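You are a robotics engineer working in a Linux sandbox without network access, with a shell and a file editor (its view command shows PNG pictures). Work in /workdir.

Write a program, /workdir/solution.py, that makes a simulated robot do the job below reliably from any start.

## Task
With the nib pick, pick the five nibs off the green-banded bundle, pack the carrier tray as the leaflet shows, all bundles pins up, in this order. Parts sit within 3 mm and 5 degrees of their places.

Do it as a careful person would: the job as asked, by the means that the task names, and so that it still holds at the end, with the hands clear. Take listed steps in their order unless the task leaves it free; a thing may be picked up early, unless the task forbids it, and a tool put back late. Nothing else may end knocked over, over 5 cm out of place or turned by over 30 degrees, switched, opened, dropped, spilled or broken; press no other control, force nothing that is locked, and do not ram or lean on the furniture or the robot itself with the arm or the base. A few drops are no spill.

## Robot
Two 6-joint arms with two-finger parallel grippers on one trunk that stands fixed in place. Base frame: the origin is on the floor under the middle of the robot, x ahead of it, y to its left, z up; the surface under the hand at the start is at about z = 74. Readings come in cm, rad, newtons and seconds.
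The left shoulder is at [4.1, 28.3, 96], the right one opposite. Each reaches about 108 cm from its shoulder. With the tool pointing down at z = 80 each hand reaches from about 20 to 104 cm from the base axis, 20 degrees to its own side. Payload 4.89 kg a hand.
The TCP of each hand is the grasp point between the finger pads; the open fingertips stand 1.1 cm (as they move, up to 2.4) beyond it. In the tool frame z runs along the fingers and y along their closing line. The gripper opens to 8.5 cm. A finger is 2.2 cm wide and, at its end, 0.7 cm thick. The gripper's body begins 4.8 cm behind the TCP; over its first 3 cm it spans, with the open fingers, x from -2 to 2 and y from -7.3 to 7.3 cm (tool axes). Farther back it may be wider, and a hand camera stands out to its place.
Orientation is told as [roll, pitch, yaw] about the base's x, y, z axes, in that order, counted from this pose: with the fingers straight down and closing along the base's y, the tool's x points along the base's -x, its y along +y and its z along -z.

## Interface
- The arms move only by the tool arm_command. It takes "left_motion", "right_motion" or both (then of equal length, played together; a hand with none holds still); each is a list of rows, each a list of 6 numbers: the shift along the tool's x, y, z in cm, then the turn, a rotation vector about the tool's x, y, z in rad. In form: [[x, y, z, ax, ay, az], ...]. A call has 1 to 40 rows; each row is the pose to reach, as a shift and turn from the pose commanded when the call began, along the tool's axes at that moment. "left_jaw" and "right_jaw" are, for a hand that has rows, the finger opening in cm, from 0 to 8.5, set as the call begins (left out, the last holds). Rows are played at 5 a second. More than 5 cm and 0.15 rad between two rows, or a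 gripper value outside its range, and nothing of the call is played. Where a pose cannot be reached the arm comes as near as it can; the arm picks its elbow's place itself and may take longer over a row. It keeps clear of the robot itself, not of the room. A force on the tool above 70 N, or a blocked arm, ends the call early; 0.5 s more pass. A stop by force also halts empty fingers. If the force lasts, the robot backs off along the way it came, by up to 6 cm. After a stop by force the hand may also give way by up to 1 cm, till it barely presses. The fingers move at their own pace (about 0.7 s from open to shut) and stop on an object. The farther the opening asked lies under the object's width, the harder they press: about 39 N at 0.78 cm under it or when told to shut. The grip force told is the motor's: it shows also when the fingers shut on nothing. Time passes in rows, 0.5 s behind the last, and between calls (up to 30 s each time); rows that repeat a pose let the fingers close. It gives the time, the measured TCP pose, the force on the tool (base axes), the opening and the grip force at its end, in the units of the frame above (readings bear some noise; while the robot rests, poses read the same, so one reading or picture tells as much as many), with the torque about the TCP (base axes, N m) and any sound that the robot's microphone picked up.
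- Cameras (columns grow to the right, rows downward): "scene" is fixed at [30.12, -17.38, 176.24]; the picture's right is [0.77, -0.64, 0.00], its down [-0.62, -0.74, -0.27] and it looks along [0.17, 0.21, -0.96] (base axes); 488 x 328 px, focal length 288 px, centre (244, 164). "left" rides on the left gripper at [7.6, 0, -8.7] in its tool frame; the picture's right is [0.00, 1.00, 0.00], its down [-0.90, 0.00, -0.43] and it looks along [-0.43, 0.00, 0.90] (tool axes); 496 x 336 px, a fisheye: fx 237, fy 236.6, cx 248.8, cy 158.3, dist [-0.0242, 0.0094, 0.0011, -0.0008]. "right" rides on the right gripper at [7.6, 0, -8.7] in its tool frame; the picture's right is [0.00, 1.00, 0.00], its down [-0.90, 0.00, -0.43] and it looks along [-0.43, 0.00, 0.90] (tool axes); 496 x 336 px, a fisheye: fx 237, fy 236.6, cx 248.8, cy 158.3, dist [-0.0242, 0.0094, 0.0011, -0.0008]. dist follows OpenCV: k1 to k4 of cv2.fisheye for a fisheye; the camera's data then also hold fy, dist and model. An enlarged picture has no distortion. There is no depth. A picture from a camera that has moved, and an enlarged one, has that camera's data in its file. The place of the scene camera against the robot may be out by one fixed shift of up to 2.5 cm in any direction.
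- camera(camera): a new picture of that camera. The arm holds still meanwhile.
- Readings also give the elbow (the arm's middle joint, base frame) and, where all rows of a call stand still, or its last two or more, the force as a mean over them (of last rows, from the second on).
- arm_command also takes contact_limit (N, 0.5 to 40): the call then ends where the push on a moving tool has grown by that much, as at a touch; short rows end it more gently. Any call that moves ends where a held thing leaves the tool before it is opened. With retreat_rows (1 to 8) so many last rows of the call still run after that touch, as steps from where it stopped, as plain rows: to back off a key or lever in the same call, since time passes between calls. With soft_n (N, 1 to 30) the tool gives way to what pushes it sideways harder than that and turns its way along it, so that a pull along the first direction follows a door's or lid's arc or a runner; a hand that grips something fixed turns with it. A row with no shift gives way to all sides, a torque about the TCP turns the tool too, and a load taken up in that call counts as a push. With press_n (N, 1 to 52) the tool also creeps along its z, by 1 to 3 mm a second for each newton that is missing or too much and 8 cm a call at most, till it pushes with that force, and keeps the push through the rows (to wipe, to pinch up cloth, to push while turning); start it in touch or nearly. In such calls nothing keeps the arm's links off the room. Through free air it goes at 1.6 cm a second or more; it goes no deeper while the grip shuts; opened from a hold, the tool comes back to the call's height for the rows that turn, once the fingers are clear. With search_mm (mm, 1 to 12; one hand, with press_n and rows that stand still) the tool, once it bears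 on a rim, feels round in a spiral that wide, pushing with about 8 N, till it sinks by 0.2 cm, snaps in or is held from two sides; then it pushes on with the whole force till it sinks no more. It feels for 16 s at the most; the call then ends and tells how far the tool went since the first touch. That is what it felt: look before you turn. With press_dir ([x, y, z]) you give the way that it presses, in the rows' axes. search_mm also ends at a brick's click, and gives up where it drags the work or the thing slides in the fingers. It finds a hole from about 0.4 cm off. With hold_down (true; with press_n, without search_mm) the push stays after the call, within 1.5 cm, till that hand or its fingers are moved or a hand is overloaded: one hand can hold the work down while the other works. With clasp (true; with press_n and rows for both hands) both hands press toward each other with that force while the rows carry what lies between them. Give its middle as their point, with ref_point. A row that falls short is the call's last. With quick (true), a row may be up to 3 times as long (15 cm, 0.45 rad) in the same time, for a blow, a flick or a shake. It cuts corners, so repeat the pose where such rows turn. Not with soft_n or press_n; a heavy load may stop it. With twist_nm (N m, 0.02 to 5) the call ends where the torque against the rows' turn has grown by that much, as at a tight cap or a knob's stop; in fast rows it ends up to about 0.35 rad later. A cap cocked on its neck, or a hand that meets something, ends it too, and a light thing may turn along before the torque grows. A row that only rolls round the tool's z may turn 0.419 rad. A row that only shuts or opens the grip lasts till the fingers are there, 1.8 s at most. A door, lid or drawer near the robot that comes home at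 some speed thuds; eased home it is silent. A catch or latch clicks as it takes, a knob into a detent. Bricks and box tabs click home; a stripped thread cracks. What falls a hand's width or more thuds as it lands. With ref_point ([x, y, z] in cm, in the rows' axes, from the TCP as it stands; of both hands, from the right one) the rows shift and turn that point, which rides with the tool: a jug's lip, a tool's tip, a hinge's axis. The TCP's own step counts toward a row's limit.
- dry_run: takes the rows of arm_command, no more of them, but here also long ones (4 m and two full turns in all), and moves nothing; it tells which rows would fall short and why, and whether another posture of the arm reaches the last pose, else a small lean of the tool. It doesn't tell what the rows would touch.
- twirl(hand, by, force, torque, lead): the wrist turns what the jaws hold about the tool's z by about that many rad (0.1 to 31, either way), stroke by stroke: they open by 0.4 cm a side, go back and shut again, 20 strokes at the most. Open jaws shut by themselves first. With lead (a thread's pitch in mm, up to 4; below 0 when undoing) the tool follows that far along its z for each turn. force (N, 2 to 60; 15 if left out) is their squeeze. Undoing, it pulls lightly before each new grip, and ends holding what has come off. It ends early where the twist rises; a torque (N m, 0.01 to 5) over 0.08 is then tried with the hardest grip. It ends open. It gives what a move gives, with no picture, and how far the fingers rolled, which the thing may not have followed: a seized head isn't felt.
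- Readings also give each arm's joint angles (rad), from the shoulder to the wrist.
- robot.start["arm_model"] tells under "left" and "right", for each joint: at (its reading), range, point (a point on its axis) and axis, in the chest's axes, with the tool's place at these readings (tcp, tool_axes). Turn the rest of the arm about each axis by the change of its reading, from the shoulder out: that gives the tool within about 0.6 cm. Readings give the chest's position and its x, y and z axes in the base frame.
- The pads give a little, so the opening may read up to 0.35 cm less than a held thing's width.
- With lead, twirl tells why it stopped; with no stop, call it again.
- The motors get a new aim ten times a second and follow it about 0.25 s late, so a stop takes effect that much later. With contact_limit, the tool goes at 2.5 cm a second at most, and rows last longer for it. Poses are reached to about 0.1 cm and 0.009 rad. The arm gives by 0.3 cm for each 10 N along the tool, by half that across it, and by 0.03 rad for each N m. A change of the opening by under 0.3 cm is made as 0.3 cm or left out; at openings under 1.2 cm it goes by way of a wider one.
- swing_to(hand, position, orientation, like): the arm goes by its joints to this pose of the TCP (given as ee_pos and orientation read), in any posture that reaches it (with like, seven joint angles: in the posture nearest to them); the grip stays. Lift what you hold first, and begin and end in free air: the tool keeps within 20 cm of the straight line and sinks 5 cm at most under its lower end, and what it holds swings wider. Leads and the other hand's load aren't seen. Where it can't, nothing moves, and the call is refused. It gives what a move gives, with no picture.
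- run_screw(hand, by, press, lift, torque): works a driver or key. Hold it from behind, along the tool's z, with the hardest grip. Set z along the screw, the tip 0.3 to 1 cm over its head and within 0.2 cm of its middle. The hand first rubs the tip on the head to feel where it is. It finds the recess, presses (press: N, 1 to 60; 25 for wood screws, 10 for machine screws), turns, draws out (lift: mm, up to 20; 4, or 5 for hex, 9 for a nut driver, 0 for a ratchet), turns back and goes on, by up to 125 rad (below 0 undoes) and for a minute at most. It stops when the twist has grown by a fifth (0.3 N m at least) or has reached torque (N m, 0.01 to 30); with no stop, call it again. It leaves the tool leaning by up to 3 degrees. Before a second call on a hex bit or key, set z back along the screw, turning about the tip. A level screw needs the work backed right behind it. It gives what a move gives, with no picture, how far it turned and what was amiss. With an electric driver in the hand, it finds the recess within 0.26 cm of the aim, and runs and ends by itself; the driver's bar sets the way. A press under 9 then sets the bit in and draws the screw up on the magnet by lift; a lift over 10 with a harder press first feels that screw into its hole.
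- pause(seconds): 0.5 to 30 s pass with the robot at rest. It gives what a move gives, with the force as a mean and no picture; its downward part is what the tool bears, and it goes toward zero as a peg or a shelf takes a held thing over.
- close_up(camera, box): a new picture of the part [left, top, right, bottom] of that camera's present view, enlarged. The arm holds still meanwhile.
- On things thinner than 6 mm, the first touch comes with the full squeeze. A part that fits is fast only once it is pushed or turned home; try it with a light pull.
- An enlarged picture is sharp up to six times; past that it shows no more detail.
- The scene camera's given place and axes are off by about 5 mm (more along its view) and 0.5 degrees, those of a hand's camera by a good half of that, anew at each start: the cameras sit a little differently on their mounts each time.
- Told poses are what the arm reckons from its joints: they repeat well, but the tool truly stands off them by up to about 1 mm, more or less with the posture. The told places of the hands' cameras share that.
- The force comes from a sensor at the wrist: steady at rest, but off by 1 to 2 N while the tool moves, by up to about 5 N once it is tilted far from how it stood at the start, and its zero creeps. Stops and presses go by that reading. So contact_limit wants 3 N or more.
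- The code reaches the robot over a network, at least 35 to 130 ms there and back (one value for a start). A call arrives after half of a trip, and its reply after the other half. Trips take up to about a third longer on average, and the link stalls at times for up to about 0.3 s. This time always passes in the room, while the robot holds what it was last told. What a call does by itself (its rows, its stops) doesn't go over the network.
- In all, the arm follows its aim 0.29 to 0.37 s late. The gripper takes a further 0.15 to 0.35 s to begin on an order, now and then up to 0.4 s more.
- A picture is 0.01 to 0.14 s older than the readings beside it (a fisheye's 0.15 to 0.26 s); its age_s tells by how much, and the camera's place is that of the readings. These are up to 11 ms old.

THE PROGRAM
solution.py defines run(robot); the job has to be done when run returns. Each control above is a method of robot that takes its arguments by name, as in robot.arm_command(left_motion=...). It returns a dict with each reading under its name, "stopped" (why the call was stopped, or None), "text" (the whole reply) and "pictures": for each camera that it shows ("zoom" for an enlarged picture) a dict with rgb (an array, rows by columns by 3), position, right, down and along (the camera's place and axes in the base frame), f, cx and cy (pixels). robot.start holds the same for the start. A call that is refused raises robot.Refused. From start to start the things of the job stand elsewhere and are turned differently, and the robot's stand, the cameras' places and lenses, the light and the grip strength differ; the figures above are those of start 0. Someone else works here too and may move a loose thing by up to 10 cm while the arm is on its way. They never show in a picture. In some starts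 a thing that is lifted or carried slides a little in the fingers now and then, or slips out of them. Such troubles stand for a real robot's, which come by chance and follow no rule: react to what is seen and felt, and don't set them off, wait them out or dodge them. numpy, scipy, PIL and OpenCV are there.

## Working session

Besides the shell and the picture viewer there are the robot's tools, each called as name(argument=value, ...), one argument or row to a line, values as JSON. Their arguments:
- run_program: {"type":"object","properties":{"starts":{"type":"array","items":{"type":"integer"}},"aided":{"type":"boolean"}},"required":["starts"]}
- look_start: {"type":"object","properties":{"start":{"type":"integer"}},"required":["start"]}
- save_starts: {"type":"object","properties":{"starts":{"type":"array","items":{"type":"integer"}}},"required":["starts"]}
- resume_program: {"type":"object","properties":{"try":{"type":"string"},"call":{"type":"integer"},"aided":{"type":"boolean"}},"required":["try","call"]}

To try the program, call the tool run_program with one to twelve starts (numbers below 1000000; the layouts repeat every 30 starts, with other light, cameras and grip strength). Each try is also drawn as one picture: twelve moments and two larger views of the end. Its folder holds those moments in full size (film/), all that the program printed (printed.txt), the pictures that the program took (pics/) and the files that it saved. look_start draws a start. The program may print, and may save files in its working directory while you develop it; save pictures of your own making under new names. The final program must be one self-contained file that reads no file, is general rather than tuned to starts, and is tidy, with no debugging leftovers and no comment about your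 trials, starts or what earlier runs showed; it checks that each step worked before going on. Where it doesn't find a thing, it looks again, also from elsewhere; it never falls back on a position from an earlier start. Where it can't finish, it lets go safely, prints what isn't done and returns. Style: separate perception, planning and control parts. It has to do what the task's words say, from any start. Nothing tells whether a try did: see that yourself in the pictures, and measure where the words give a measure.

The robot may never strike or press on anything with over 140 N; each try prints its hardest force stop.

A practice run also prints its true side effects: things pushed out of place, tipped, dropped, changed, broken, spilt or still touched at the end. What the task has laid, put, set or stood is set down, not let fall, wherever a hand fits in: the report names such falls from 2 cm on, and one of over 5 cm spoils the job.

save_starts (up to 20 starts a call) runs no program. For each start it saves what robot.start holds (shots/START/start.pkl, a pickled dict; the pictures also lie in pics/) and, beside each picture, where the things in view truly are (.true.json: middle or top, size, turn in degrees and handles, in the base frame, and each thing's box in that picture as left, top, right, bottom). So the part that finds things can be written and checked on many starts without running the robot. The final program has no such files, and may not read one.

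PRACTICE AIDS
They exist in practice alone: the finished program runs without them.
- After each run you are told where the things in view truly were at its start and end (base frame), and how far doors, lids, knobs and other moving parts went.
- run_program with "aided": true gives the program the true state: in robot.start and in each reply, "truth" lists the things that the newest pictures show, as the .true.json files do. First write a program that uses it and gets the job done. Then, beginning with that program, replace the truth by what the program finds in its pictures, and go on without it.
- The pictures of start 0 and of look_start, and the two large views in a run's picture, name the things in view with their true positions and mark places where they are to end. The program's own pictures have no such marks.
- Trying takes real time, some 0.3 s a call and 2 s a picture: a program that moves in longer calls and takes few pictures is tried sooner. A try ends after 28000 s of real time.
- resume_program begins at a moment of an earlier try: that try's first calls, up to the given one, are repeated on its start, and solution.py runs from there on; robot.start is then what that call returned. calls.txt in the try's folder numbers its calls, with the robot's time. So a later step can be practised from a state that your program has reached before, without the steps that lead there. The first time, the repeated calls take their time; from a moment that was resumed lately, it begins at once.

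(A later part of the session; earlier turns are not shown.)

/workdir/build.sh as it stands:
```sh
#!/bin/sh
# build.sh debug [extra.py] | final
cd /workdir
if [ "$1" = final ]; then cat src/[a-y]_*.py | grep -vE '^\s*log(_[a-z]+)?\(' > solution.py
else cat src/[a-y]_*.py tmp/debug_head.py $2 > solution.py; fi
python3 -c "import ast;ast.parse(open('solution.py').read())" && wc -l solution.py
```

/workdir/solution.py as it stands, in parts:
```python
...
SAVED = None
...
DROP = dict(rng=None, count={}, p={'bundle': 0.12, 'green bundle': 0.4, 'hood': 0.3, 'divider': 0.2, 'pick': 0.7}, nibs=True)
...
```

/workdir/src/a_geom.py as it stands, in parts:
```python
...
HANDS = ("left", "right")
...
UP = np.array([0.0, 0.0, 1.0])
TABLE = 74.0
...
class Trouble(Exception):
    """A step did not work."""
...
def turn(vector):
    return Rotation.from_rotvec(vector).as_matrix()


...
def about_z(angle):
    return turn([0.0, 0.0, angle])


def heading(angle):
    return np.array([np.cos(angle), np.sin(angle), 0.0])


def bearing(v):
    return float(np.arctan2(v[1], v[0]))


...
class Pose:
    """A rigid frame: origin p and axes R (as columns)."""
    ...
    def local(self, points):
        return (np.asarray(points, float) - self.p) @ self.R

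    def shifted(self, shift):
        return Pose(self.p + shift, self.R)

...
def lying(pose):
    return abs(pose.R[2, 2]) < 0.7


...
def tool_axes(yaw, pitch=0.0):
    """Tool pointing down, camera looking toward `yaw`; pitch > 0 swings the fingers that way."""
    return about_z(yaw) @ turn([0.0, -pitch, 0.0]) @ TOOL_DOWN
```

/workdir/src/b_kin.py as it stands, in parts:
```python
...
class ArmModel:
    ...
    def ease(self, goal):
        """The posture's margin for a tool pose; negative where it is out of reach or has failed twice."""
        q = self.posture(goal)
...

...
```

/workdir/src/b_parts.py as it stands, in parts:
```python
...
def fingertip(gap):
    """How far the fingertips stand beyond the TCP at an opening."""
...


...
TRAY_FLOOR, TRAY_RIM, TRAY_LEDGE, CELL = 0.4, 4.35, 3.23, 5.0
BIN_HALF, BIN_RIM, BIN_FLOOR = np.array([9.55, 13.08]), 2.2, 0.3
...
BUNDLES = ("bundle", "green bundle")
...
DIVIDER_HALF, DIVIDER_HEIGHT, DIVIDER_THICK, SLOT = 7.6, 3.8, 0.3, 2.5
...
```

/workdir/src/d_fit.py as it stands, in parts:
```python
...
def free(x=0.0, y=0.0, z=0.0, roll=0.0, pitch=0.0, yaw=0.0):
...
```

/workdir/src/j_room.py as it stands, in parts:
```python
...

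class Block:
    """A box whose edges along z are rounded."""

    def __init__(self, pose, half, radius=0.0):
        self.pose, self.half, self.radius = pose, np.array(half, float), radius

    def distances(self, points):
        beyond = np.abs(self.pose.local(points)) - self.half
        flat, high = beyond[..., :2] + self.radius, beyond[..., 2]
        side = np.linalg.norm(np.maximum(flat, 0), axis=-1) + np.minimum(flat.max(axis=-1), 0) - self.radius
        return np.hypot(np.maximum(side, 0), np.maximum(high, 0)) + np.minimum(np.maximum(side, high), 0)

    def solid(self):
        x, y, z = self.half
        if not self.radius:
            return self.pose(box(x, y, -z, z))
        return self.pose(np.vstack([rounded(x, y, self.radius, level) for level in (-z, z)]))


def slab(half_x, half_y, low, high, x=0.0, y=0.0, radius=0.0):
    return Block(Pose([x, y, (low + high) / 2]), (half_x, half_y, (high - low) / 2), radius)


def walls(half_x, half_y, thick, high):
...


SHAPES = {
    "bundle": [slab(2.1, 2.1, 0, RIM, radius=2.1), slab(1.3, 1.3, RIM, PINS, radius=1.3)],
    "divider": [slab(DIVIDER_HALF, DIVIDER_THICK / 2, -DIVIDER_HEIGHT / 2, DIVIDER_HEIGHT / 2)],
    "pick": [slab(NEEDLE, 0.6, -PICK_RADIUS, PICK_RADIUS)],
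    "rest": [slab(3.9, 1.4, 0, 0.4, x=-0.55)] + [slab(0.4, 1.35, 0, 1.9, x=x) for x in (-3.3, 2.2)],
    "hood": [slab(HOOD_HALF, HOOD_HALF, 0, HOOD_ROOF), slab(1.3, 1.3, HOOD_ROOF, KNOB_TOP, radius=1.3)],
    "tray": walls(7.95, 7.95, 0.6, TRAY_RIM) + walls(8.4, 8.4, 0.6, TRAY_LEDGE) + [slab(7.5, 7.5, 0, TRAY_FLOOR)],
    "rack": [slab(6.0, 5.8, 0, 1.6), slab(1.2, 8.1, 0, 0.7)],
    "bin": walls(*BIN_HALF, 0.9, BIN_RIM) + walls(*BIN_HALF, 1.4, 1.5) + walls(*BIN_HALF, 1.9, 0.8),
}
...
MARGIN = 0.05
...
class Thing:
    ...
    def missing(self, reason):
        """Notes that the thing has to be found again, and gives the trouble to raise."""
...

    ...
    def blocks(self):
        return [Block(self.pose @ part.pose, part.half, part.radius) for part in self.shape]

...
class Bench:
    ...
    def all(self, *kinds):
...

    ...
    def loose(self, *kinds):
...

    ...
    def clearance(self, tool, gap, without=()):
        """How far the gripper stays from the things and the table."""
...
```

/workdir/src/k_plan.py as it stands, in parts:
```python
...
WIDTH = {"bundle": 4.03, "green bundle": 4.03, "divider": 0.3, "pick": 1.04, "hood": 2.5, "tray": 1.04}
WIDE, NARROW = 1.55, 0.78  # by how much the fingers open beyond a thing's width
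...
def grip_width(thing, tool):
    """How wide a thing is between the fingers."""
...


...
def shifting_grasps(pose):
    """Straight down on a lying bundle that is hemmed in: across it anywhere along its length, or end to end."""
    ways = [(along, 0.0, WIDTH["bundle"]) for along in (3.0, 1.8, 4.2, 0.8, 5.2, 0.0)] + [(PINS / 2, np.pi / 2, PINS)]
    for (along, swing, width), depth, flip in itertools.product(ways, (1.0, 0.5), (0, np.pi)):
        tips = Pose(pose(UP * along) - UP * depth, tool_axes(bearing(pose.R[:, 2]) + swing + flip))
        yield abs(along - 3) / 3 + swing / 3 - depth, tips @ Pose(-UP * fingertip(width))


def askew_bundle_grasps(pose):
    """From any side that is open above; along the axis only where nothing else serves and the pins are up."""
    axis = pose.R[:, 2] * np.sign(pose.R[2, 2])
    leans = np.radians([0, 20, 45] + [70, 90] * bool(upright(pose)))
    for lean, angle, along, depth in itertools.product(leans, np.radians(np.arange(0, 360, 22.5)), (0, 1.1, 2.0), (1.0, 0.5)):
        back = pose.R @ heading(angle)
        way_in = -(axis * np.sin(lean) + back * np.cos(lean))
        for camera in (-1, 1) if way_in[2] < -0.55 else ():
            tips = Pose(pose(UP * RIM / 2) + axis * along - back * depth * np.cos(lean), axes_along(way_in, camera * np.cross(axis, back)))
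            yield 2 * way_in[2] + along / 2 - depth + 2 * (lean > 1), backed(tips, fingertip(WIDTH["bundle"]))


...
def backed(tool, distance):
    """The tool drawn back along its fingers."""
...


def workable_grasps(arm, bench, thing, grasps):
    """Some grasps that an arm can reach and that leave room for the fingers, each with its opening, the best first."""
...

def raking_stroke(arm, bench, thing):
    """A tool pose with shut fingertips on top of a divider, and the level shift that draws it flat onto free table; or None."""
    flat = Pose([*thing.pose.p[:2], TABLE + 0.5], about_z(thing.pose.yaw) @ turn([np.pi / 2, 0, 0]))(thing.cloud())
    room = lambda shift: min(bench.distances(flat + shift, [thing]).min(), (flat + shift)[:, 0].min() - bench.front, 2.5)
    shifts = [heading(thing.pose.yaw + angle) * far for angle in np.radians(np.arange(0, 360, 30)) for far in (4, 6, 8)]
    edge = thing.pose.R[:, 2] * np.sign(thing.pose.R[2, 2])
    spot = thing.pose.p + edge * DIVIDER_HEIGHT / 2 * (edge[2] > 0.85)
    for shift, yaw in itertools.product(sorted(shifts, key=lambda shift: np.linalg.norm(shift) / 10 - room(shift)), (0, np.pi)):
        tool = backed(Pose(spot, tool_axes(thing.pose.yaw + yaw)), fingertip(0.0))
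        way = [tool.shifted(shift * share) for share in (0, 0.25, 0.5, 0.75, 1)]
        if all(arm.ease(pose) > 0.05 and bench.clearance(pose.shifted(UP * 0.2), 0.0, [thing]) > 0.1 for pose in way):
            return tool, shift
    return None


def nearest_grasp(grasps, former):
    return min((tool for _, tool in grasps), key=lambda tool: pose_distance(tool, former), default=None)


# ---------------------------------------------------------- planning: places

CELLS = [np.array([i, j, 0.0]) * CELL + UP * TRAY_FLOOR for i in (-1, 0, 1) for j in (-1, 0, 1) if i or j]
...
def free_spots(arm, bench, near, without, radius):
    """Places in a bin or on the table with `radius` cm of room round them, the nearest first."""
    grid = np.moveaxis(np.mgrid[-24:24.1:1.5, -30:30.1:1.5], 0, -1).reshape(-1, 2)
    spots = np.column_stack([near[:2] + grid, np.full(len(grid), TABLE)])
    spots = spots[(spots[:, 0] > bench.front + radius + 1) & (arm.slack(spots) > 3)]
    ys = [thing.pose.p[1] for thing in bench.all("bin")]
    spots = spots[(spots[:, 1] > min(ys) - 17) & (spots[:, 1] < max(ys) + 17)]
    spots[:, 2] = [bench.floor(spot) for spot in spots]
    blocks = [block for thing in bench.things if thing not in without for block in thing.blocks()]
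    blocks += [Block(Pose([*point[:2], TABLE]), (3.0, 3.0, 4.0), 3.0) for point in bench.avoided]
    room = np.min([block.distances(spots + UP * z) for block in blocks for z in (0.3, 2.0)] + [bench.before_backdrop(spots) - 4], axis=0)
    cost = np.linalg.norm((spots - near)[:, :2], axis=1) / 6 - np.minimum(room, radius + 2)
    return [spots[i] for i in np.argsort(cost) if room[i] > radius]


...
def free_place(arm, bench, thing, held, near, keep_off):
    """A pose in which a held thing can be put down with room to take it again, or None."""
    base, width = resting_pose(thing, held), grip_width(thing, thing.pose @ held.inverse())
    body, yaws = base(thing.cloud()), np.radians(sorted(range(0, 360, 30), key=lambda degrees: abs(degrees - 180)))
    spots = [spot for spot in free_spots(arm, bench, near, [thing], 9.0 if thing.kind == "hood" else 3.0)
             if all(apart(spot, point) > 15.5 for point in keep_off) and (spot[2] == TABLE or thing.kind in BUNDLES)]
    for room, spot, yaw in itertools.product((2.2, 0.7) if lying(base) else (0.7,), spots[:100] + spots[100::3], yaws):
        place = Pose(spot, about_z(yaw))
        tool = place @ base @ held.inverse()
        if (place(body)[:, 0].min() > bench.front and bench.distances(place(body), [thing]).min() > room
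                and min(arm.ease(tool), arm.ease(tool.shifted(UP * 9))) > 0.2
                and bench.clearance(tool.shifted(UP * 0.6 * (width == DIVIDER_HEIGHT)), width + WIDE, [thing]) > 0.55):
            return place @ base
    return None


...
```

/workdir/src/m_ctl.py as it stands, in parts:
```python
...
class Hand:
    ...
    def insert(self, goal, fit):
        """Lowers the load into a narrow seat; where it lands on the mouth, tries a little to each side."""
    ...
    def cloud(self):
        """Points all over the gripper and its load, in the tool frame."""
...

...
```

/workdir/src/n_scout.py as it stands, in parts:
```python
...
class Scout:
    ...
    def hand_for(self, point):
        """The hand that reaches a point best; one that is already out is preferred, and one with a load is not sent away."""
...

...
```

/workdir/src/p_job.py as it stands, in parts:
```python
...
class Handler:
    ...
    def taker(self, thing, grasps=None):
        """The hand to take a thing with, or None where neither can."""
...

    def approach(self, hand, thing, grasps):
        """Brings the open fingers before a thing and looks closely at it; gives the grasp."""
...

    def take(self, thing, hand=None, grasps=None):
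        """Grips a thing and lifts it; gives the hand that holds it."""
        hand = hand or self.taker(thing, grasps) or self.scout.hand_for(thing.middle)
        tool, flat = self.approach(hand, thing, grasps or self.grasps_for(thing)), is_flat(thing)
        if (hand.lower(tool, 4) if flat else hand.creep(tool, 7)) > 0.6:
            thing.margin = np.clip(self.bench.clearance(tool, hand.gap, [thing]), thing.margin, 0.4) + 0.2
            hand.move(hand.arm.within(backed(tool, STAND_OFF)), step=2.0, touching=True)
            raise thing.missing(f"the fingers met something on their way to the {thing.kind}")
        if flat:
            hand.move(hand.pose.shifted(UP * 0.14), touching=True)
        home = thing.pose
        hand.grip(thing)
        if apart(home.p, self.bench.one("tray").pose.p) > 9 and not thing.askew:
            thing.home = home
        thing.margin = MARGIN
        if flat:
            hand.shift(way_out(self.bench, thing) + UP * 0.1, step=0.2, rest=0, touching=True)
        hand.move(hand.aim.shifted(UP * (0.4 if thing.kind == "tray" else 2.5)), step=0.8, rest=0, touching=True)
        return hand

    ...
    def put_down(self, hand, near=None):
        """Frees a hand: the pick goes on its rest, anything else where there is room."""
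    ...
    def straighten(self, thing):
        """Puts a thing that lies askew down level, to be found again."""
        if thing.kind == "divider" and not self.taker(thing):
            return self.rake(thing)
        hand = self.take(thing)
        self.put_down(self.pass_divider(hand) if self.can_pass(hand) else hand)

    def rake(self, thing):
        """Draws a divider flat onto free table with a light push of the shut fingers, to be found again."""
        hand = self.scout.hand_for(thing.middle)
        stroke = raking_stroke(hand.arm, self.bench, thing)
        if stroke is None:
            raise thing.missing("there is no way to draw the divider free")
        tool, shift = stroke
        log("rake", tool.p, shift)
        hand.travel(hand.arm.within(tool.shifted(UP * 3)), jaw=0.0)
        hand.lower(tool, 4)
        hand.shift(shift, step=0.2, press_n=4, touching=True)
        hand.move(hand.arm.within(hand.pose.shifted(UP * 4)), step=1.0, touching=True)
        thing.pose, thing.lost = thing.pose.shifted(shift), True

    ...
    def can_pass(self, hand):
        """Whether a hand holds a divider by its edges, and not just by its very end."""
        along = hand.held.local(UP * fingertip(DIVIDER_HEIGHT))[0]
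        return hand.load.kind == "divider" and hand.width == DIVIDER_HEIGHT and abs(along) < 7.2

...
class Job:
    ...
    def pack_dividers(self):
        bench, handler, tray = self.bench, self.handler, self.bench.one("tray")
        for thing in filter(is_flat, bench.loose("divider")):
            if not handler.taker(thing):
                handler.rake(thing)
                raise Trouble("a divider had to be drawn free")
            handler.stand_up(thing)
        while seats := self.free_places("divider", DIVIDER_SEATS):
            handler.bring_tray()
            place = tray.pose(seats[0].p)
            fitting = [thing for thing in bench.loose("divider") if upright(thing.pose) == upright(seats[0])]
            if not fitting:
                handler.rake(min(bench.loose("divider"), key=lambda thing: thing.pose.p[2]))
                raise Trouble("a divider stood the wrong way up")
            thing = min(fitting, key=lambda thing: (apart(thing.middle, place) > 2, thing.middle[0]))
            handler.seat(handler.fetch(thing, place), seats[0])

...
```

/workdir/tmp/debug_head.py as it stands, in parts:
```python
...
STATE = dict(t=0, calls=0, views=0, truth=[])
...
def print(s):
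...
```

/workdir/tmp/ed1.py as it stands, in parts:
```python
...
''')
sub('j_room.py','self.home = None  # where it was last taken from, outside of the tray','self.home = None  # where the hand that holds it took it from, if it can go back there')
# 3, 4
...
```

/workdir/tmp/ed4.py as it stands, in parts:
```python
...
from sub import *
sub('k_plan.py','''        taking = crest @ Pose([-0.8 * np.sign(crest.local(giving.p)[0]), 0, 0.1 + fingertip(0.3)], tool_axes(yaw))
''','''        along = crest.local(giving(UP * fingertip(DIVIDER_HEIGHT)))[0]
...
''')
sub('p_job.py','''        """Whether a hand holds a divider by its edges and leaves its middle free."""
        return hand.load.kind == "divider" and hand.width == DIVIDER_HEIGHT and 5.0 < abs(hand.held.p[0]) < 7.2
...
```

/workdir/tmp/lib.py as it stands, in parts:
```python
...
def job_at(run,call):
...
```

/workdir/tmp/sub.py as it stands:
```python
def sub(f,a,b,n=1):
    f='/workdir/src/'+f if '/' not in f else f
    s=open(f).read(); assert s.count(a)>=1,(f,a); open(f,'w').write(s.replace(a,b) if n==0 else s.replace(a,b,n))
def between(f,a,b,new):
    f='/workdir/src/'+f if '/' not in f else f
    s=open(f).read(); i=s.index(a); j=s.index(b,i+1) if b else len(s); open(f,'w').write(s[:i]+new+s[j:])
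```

View /workdir/tmp/o.png

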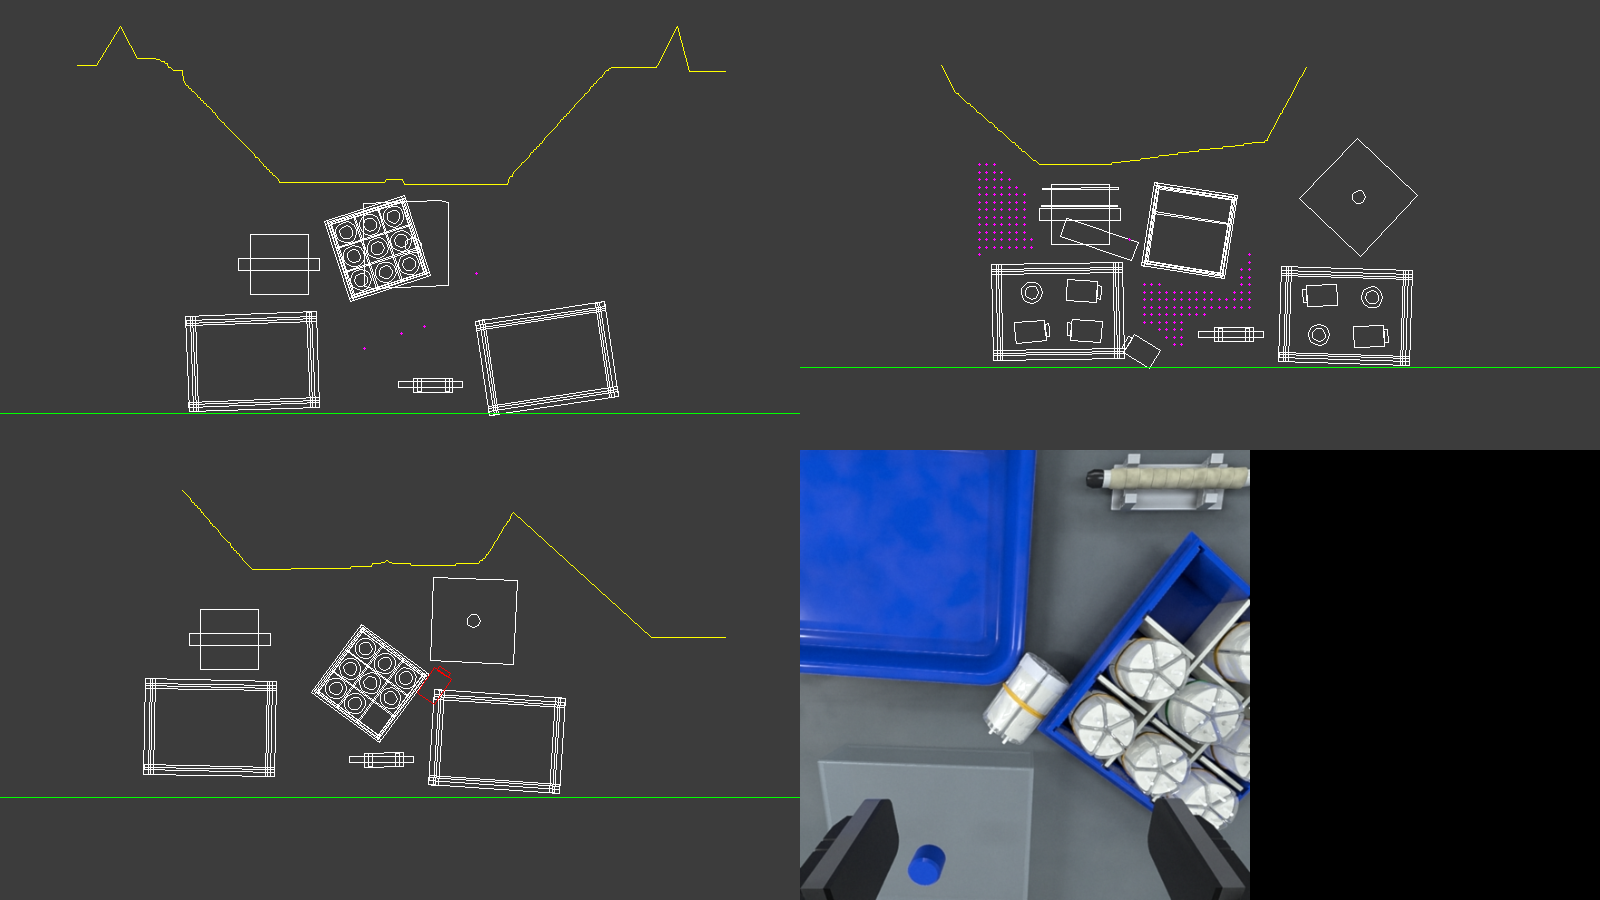

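```bash
cd /workdir && cat > tmp/ed5.py <<'EOF'
import sys; sys.path.insert(0,'tmp')
from sub import *
between('j_room.py','''class Block:''','''    def solid(self):''','''class Block:
    """A box whose edges along z are rounded; with `wall`, only its sides of that thickness."""

    def __init__(self, pose, half, radius=0.0, wall=None):
        self.pose, self.half, self.radius, self.wall = pose, np.array(half, float), radius, wall

    def distances(self, points):
        beyond = np.abs(self.pose.local(points)) - self.half
        flat, high = beyond[..., :2] + self.radius, beyond[..., 2]
        side = np.linalg.norm(np.maximum(flat, 0), axis=-1) + np.minimum(flat.max(axis=-1), 0) - self.radius
        if self.wall:
            side = np.maximum(side, -side - self.wall)
        return np.hypot(np.maximum(side, 0), np.maximum(high, 0)) + np.minimum(np.maximum(side, high), 0)

''')
between('j_room.py','''def slab(half_x''','''SHAPES = {''','''def slab(half_x, half_y, low, high, x=0.0, radius=0.0, wall=None):
    return Block(Pose([x, 0, (low + high) / 2]), (half_x, half_y, (high - low) / 2), radius, wall)


''')
sub('j_room.py','''"tray": walls(7.95, 7.95, 0.6, TRAY_RIM) + walls(8.4, 8.4, 0.6, TRAY_LEDGE) + [slab(7.5, 7.5, 0, TRAY_FLOOR)],''','''"tray": [slab(7.95, 7.95, 0, TRAY_RIM, wall=0.6), slab(8.4, 8.4, 0, TRAY_LEDGE, wall=0.6), slab(7.5, 7.5, 0, TRAY_FLOOR)],''')
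sub('j_room.py','''"bin": walls(*BIN_HALF, 0.9, BIN_RIM) + walls(*BIN_HALF, 1.4, 1.5) + walls(*BIN_HALF, 1.9, 0.8),''','''"bin": [slab(*BIN_HALF, 0, high, radius=2.9, wall=wall) for high, wall in ((BIN_RIM, 0.9), (1.5, 1.4), (0.8, 1.9))],''')
sub('j_room.py','Block(self.pose @ part.pose, part.half, part.radius)','Block(self.pose @ part.pose, part.half, part.radius, part.wall)')
sub('k_plan.py','''    """Straight down on a lying bundle that is hemmed in: across it anywhere along its length, or end to end."""''','''    """On a lying bundle that is hemmed in: straight down across it or end to end, else at a slant."""''')
sub('k_plan.py','''        yield abs(along - 3) / 3 + swing / 3 - depth, tips @ Pose(-UP * fingertip(width))
''','''        yield abs(along - 3) / 3 + swing / 3 - depth, tips @ Pose(-UP * fingertip(width))
    yield from ((cost + 4, tool) for cost, tool in askew_bundle_grasps(pose))
''')
sub('k_plan.py','axis = pose.R[:, 2] * np.sign(pose.R[2, 2])\n    leans','axis = pose.R[:, 2] * np.copysign(1, pose.R[2, 2] + 1e-3)\n    leans')
sub('k_plan.py','np.mgrid[-24:24.1:1.5, -30:30.1:1.5]','np.mgrid[-30:30.1:1.5, -60:60.1:1.5]')
sub('k_plan.py','(spots[:, 1] > min(ys) - 17) & (spots[:, 1] < max(ys) + 17)','(spots[:, 1] > min(ys) - 20 + radius) & (spots[:, 1] < max(ys) + 20 - radius)')
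sub('k_plan.py','tool.shifted(UP * 0.6 * (width == DIVIDER_HEIGHT))','tool.shifted(UP * 1.0 * (width == DIVIDER_HEIGHT))')
sub('p_job.py','abs(along) < 7.2','abs(along) < 7.45')
EOF
python3 tmp/ed5.py && grep -n "walls(\|slab(.*y=" src/*.py; ./build.sh debug && cat >> tmp/lib.py <<'EOF'
def refresh(j):
    for t in j.bench.things: t.shape=SHAPES[t.kind]
    j.bench.__dict__.setdefault('avoided',[])
    for h in j.hands.values(): h.arm.__dict__.setdefault('balks',[])
    return j
EOF
cat > tmp/t11.py <<'EOF'
from lib import *
import time
for run,call in (('025_start51',750),('025_start31',245),('025_start58',379)):
    j=refresh(job_at(run,call)); h=[h for h in j.hands.values() if h.load][0]; b=j.bench; t=h.load; t0=time.time()
    P=free_place(h.arm,b,t,h.held,t.middle,[]); print(run,P and (P.p,P.R[:,0].round(2)),round(time.time()-t0,1), j.handler.can_pass(h))
j=refresh(job_at('025_start35',607)); b=j.bench; t=[t for t in b.loose('bundle')][0]; t.lost=False
for hn in HANDS:
    t0=time.time(); G=workable_grasps(j.hands[hn].arm,b,t,shifting_grasps); print(hn,[(g[0].p.round(1).tolist(),g[0].R[:,2].round(2).tolist(),g[1]) for g in G[:2]],round(time.time()-t0,1))
for c,tool in list(shifting_grasps(t.pose))[:28]:
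    op=grip_width(t,tool)+NARROW; print(round(c,2),round(b.clearance(tool,op,[t]),2),end=' | ')
EOF
python3 tmp/t11.py
```

```text
2888 solution.py
025_start51 (array([85.253, 38.653, 74.   ]), array([-0.5 , -0.87,  0.  ])) 0.3 False
025_start31 (array([83.077, 38.103, 74.15 ]), array([0.87, 0.5 , 0.  ])) 0.3 True
025_start58 (array([83.728, 16.59 , 74.15 ]), array([ 1., -0.,  0.])) 0.3 True
left [] 2.8
right [] 4.4
-1.0 -1.03 | -1.0 -1.03 | -0.5 -0.62 | -0.5 -0.62 | -0.6 -1.07 | -0.6 -1.07 | -0.1 -0.65 | -0.1 -0.57 | -0.6 -0.83 | -0.6 -0.83 | -0.1 -0.49 | -0.1 -0.49 | -0.27 -0.99 | -0.27 -0.99 | 0.23 -0.65 | 0.23 -0.65 | -0.27 -0.21 | -0.27 -0.21 | 0.23 -0.21 | 0.23 -0.21 | 0.0 -1.07 | 0.0 -1.07 | 0.5 -0.62 | 0.5 -0.63 | -0.35 -0.19 | -0.35 -0.19 | 0.15 -0.19 | 0.15 -0.19 | 
```

```bash
cd /workdir && cat > tmp/ed6.py <<'EOF'
import sys; sys.path.insert(0,'tmp')
from sub import *
between('k_plan.py','''def raking_stroke(''','''def nearest_grasp(''','''def raking_stroke(arm, bench, thing):
    """A tool pose with shut fingertips on top of a thing, and the level shift that draws it onto free table; or None."""
    pose, yaw = thing.pose, bearing(thing.pose.R[:, 2 if thing.kind in BUNDLES else 0])
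    spot = thing.middle + UP * WIDTH[thing.kind] / 2
    if thing.kind == "divider":
        edge = pose.R[:, 2] * np.sign(pose.R[2, 2])
        spot, pose = pose.p + edge * DIVIDER_HEIGHT / 2 * (edge[2] > 0.85), Pose(pose.p, about_z(yaw) @ turn([np.pi / 2, 0, 0]))
    body = pose(thing.cloud())
    body += UP * (TABLE + 0.35 - body[:, 2].min())
    room = lambda shift: min(bench.distances(body + shift, [thing]).min(), (body + shift)[:, 0].min() - bench.front, 2.5)
    merit = lambda shift: room(shift) + 3 * min(room(shift / 4), room(shift / 2), 0) - np.linalg.norm(shift) / 10
    shifts = [heading(yaw + angle) * far for angle in np.radians(np.arange(0, 360, 30)) for far in (4, 6, 8)]
    for shift, flip in itertools.product(sorted(shifts, key=merit, reverse=True), (0, np.pi)):
        tool = backed(Pose(spot, tool_axes(yaw + flip)), fingertip(0.0))
        way = [tool.shifted(shift * share) for share in (0, 0.25, 0.5, 0.75, 1)]
        if all(arm.ease(step) > 0.05 and bench.clearance(step.shifted(UP * 0.2), 0.0, [thing]) > 0.1 for step in way):
            return tool, shift
    return None


''')
between('p_job.py','''    def take(self''','''        tool, flat = self.approach(''','''    def take(self, thing, hand=None, grasps=None):
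        """Grips a thing and lifts it; gives the hand that holds it. A thing that is hemmed in is only drawn free."""
        hand = hand or self.taker(thing, grasps)
        if hand is None:
            self.rake(thing)
            raise Trouble(f"the {thing.kind} had to be drawn free")
''')
between('p_job.py','''        if thing.kind == "divider" and not self.taker(thing):
            return self.rake(thing)
''','''        hand = self.take(thing)
        self.put_down(self.pass''','')
between('p_job.py','''        """Draws a divider flat onto''','''        tool, shift = stroke''','''        """Draws a thing onto free table with a light push of the shut fingers, to be found again."""
        hand = self.scout.hand_for(thing.middle)
        stroke = thing.kind != "hood" and raking_stroke(hand.arm, self.bench, thing)
        if not stroke:
            thing.margin = MARGIN
            raise thing.missing(f"there is no way to grasp the {thing.kind}")
''')
sub('p_job.py','''            if not handler.taker(thing):
                handler.rake(thing)
                raise Trouble("a divider had to be drawn free")
''','')
EOF
python3 tmp/ed6.py && grep -n "self.take(\|handler.take(\|\.fetch(" src/p_job.py
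```

```text
77:        return self.take(thing, hand)
81:        hand = self.take(thing, grasps=shifting_grasps if thing.kind in BUNDLES and lying(thing.pose) else None)
120:        hand = self.take(thing)
142:        hand = self.take(thing)
146:                self.take(thing, hand)
239:                self.put_down(self.take(thing))
244:                self.take(tray, hand, grasps)
391:        handler.take(green, left, leaning_grasps)
394:        handler.take(pick, right, working_grasp)
421:            self.handler.put_down(self.handler.take(pick))
440:            handler.seat(handler.fetch(thing, place), seats[0])
446:        handler.seat(handler.fetch(thing, self.bench.one("tray").pose(cell.p)), cell)
454:                self.handler.seat(self.handler.fetch(thing, thing.middle), cell)
488:            handler.seat(handler.fetch(hood, tray.pose.p), HOOD_SEAT)
```

```bash
cd /workdir && cat > tmp/ed7.py <<'EOF'
import sys; sys.path.insert(0,'tmp')
from sub import *
sub('p_job.py','''        if hand is None:
            self.rake(thing)
            raise Trouble(f"the {thing.kind} had to be drawn free")
''','''        if hand is None and thing.kind != "hood" and (thing.askew or lying(thing.pose) or thing.kind == "pick"):
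            self.rake(thing)
            raise Trouble(f"the {thing.kind} had to be drawn free")
        hand = hand or self.scout.hand_for(thing.middle)
''')
sub('p_job.py','''        stroke = thing.kind != "hood" and raking_stroke(hand.arm, self.bench, thing)
        if not stroke:
''','''        stroke = raking_stroke(hand.arm, self.bench, thing)
        if stroke is None:
''')
sub('p_job.py','''raise thing.missing(f"there is no way to grasp the {thing.kind}")''','''raise thing.missing(f"there is no way to draw the {thing.kind} free")''')
EOF
python3 tmp/ed7.py && ./build.sh debug && cat >> tmp/t11.py <<'EOF'
print(); print(raking_stroke(j.hands['right'].arm,b,t)[1], t.pose.R[:,2])
EOF
python3 tmp/t11.py | tail -1; cat resume.sh; sed -n 70,90p tmp/debug_head.py; grep -n "def lying" -A3 src/a_geom.py; grep -n "def upright" -A3 src/a_geom.py
```

```text
2893 solution.py
[-4.95  3.39  0.  ] [ 0.825 -0.565  0.   ]
#!/bin/sh
# resume.sh RUN CALL [experiment.py]
cd /workdir; ./build.sh debug $3
python3 - $1 $2 <<'P'
import sys,pickle,base64
f=open(f'runs/{sys.argv[1]}/states.pkl','rb')
while True:
    n,b=pickle.load(f)
    if n==int(sys.argv[2]): break
open('solution.py','a').write(f"\nSAVED = {base64.b64encode(b)!r}\n")
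P
        for h in job.hands.values(): h.robot, h.jaw = robot, None
        experiment(job)
    else:
        job = STATE['job'] = Job(robot); job.run()
    print(f"real {round(time.time() - t0)} cpu {round(time.process_time())}")
def log_round(kind, level, leaning):
    def tell(t):
        mid = t.pose([0, 0, 3.39]) if kind in BUNDLES else t.pose([0, 0, 3.25]) if kind == 'hood' else t.pose.p
        T = [x for x in STATE['truth'] if x['name'] == NAMES[kind]]
        x = min(T, key=lambda x: np.linalg.norm(np.array(x['centre']) - mid)) if T else None
        return f"{mid.round(1)} t{np.degrees(np.arccos(np.clip(t.pose.R[2, 2], -1, 1))):.0f}" + (f" (err {np.linalg.norm(mid - x['centre']):.2f} t{x['tilt']})" if x else '')
    log("round", kind, "LEVEL", *map(tell, level), "STEREO", *map(tell, leaning[:3]))
107:def lying(pose):
108-    return abs(pose.R[2, 2]) < 0.7
109-
110-
102:def upright(pose):
103-    """Whether a frame's z points up: a bundle's pins, or a divider's slots."""
104-    return pose.R[2, 2] > 0.7
105-
```

```bash
cd /workdir && python3 - <<'EOF'
s=open('tmp/debug_head.py').read()
s=s.replace("        experiment(job)\n","        for t in job.bench.things: t.shape = SHAPES[t.kind]\n        experiment(job)\n")
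open('tmp/debug_head.py','w').write(s)
EOF
cat > tmp/x1.py <<'EOF'
def experiment(job):
    steps = job.steps()[4:]; job.steps = lambda: steps; STATE['job'] = None; job.run()
EOF
./resume.sh 025_start35 607 tmp/x1.py
```

```text
2896 solution.py
```

resume_program(
  try="025_start35",
  call=607,
  aided=true,
)

```text
start 35: the program ran to its end; ended at 1533 s after 102 calls; force stops 0; side effects: none; picture: runs/026_start35/film.png
truly, at the start (base frame, cm): nib pick middle [63.0, 3.8, 75.7], turned -90.0 degrees; green-banded bundle middle [70.0, 11.6, 76.0], turned 153.0 degrees; carrier tray middle [86.4, 11.9, 76.2], turned -22.0 degrees; slotted divider middle [81.9, 34.0, 76.3], turned -90.0 degrees; slotted divider middle [85.3, 34.0, 76.3], turned -90.0 degrees; slotted divider middle [88.7, 34.0, 76.3], turned -90.0 degrees; slotted divider middle [92.1, 34.0, 76.3], turned -90.0 degrees; picked tube bundle middle [65.6, 43.2, 76.3], turned -87.0 degrees; picked tube bundle middle [73.4, 43.1, 77.7], turned -51.0 degrees; picked tube bundle middle [65.4, 32.8, 76.3], turned 81.0 degrees; picked tube bundle middle [73.2, 32.7, 76.3], turned -94.0 degrees; picked tube bundle middle [63.1, -13.9, 77.7], turned 66.0 degrees; picked tube bundle middle [70.9, -14.4, 76.3], turned 89.0 degrees; picked tube bundle middle [62.4, -24.2, 76.3], turned -91.0 degrees; picked tube bundle middle [70.2, -24.8, 77.7], turned -174.0 degrees; dust hood middle [90.8, -14.8, 77.2], turned -92.0 degrees
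truly, at the end (base frame, cm): nib pick middle [63.0, 3.8, 75.7], turned -90.0 degrees; green-banded bundle middle [78.4, 6.0, 77.8], turned -8.0 degrees; carrier tray middle [78.4, 6.0, 76.2], turned -36.0 degrees; slotted divider middle [80.4, 4.5, 76.3], turned -126.0 degrees; slotted divider middle [76.4, 7.5, 76.3], turned -126.0 degrees; slotted divider middle [79.9, 8.0, 76.3], turned 144.0 degrees; slotted divider middle [76.9, 4.0, 76.3], turned 144.0 degrees; picked tube bundle middle [74.3, 9.0, 77.8], turned 14.0 degrees; picked tube bundle middle [77.3, 12.9, 77.8], turned -36.0 degrees; picked tube bundle middle [81.2, 10.1, 77.8], turned -57.0 degrees; picked tube bundle middle [85.3, 7.0, 77.8], turned 15.0 degrees; picked tube bundle middle [79.5, -1.1, 77.8], turned 82.0 degrees; picked tube bundle middle [82.4, 3.1, 77.8], turned 16.0 degrees; picked tube bundle middle [75.4, 2.0, 77.8], turned 15.0 degrees; picked tube bundle middle [71.5, 5.0, 77.8], turned -128.0 degrees; dust hood middle [78.4, 6.0, 80.5], turned -36.0 degrees
[1306 c12] Could not yet pack the eight other bundles: the bundle had to be drawn free.
[1348 c24] Could not yet pack the eight other bundles: the bundle had to be drawn free.
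[1532 c102] The job is done.
[1532 c102] real 485 cpu 59
```

```bash
cd /workdir && ./build.sh debug && grep -c "DROP\|SAVED = b" solution.py; grep -vE "refit|change|view|  at " runs/026_start35/log.txt | cut -c1-150 | grep -E "rake|take|looked" | cut -c1-130 | head; python3 tmp/t3.py 2>&1 | awk '{print}' | cut -c1-110 | grep -E "None|\[0, 2\]| 0,? ?\]? [0-9]+ [0-9.]+$" | head -5
```

```text
2894 solution.py
2
[1275 c8 v4] looked for bundle [77.793 -6.812 76.   ] 0.0 [([81.2, 9.9, 77.3], 0), ([74.3, 9.0, 77.3], 0), ([85.3, 6.9, 77.3], 0),
[1275 c8 v4] rake [78.137 -6.917 80.394] [-3.195  2.406  0.   ]
[1318 c20 v8] looked for bundle [74.942 -4.511 76.   ] 0.0 [([77.3, 12.8, 77.3], 0), ([81.2, 9.9, 77.3], 0), ([74.3, 9.0, 77.3], 0
[1318 c20 v8] rake [77.795 -6.667 80.394] [-3.138  2.48   0.   ]
[1361 c32 v12] looked for bundle [74.657 -4.187 76.   ] 0.0 [([77.3, 12.8, 77.3], 0), ([81.2, 9.9, 77.3], 0), ([74.3, 9.0, 77.3], 
[1361 c32 v12] take bundle [77.696 -6.655 76.   ] [78.032 -6.931 76.684] [ 0.  0. -1.] 7.55
[1404 c46 v13] take bundle [67.494 15.219 76.   ] [66.144 15.219 76.8  ] [ 0.707 -0.    -0.707] 5.58
[1449 c62 v14] take bundle [67.476 15.13  76.95 ] [67.476 15.13  80.53 ] [ 0.  0. -1.] 5.58
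[1488 c83 v21] take hood [ 90.84  -14.746  74.   ] [ 90.84  -14.746  80.974] [ 0.  0. -1.] 4.05
15 [4, 2] -2.8 ([0.0, 1.5], 0, [12, 16]) [None, 0, 0, 0] [4, 4, 11, 10, 6, 6, 6, 6] 0 2.1
```

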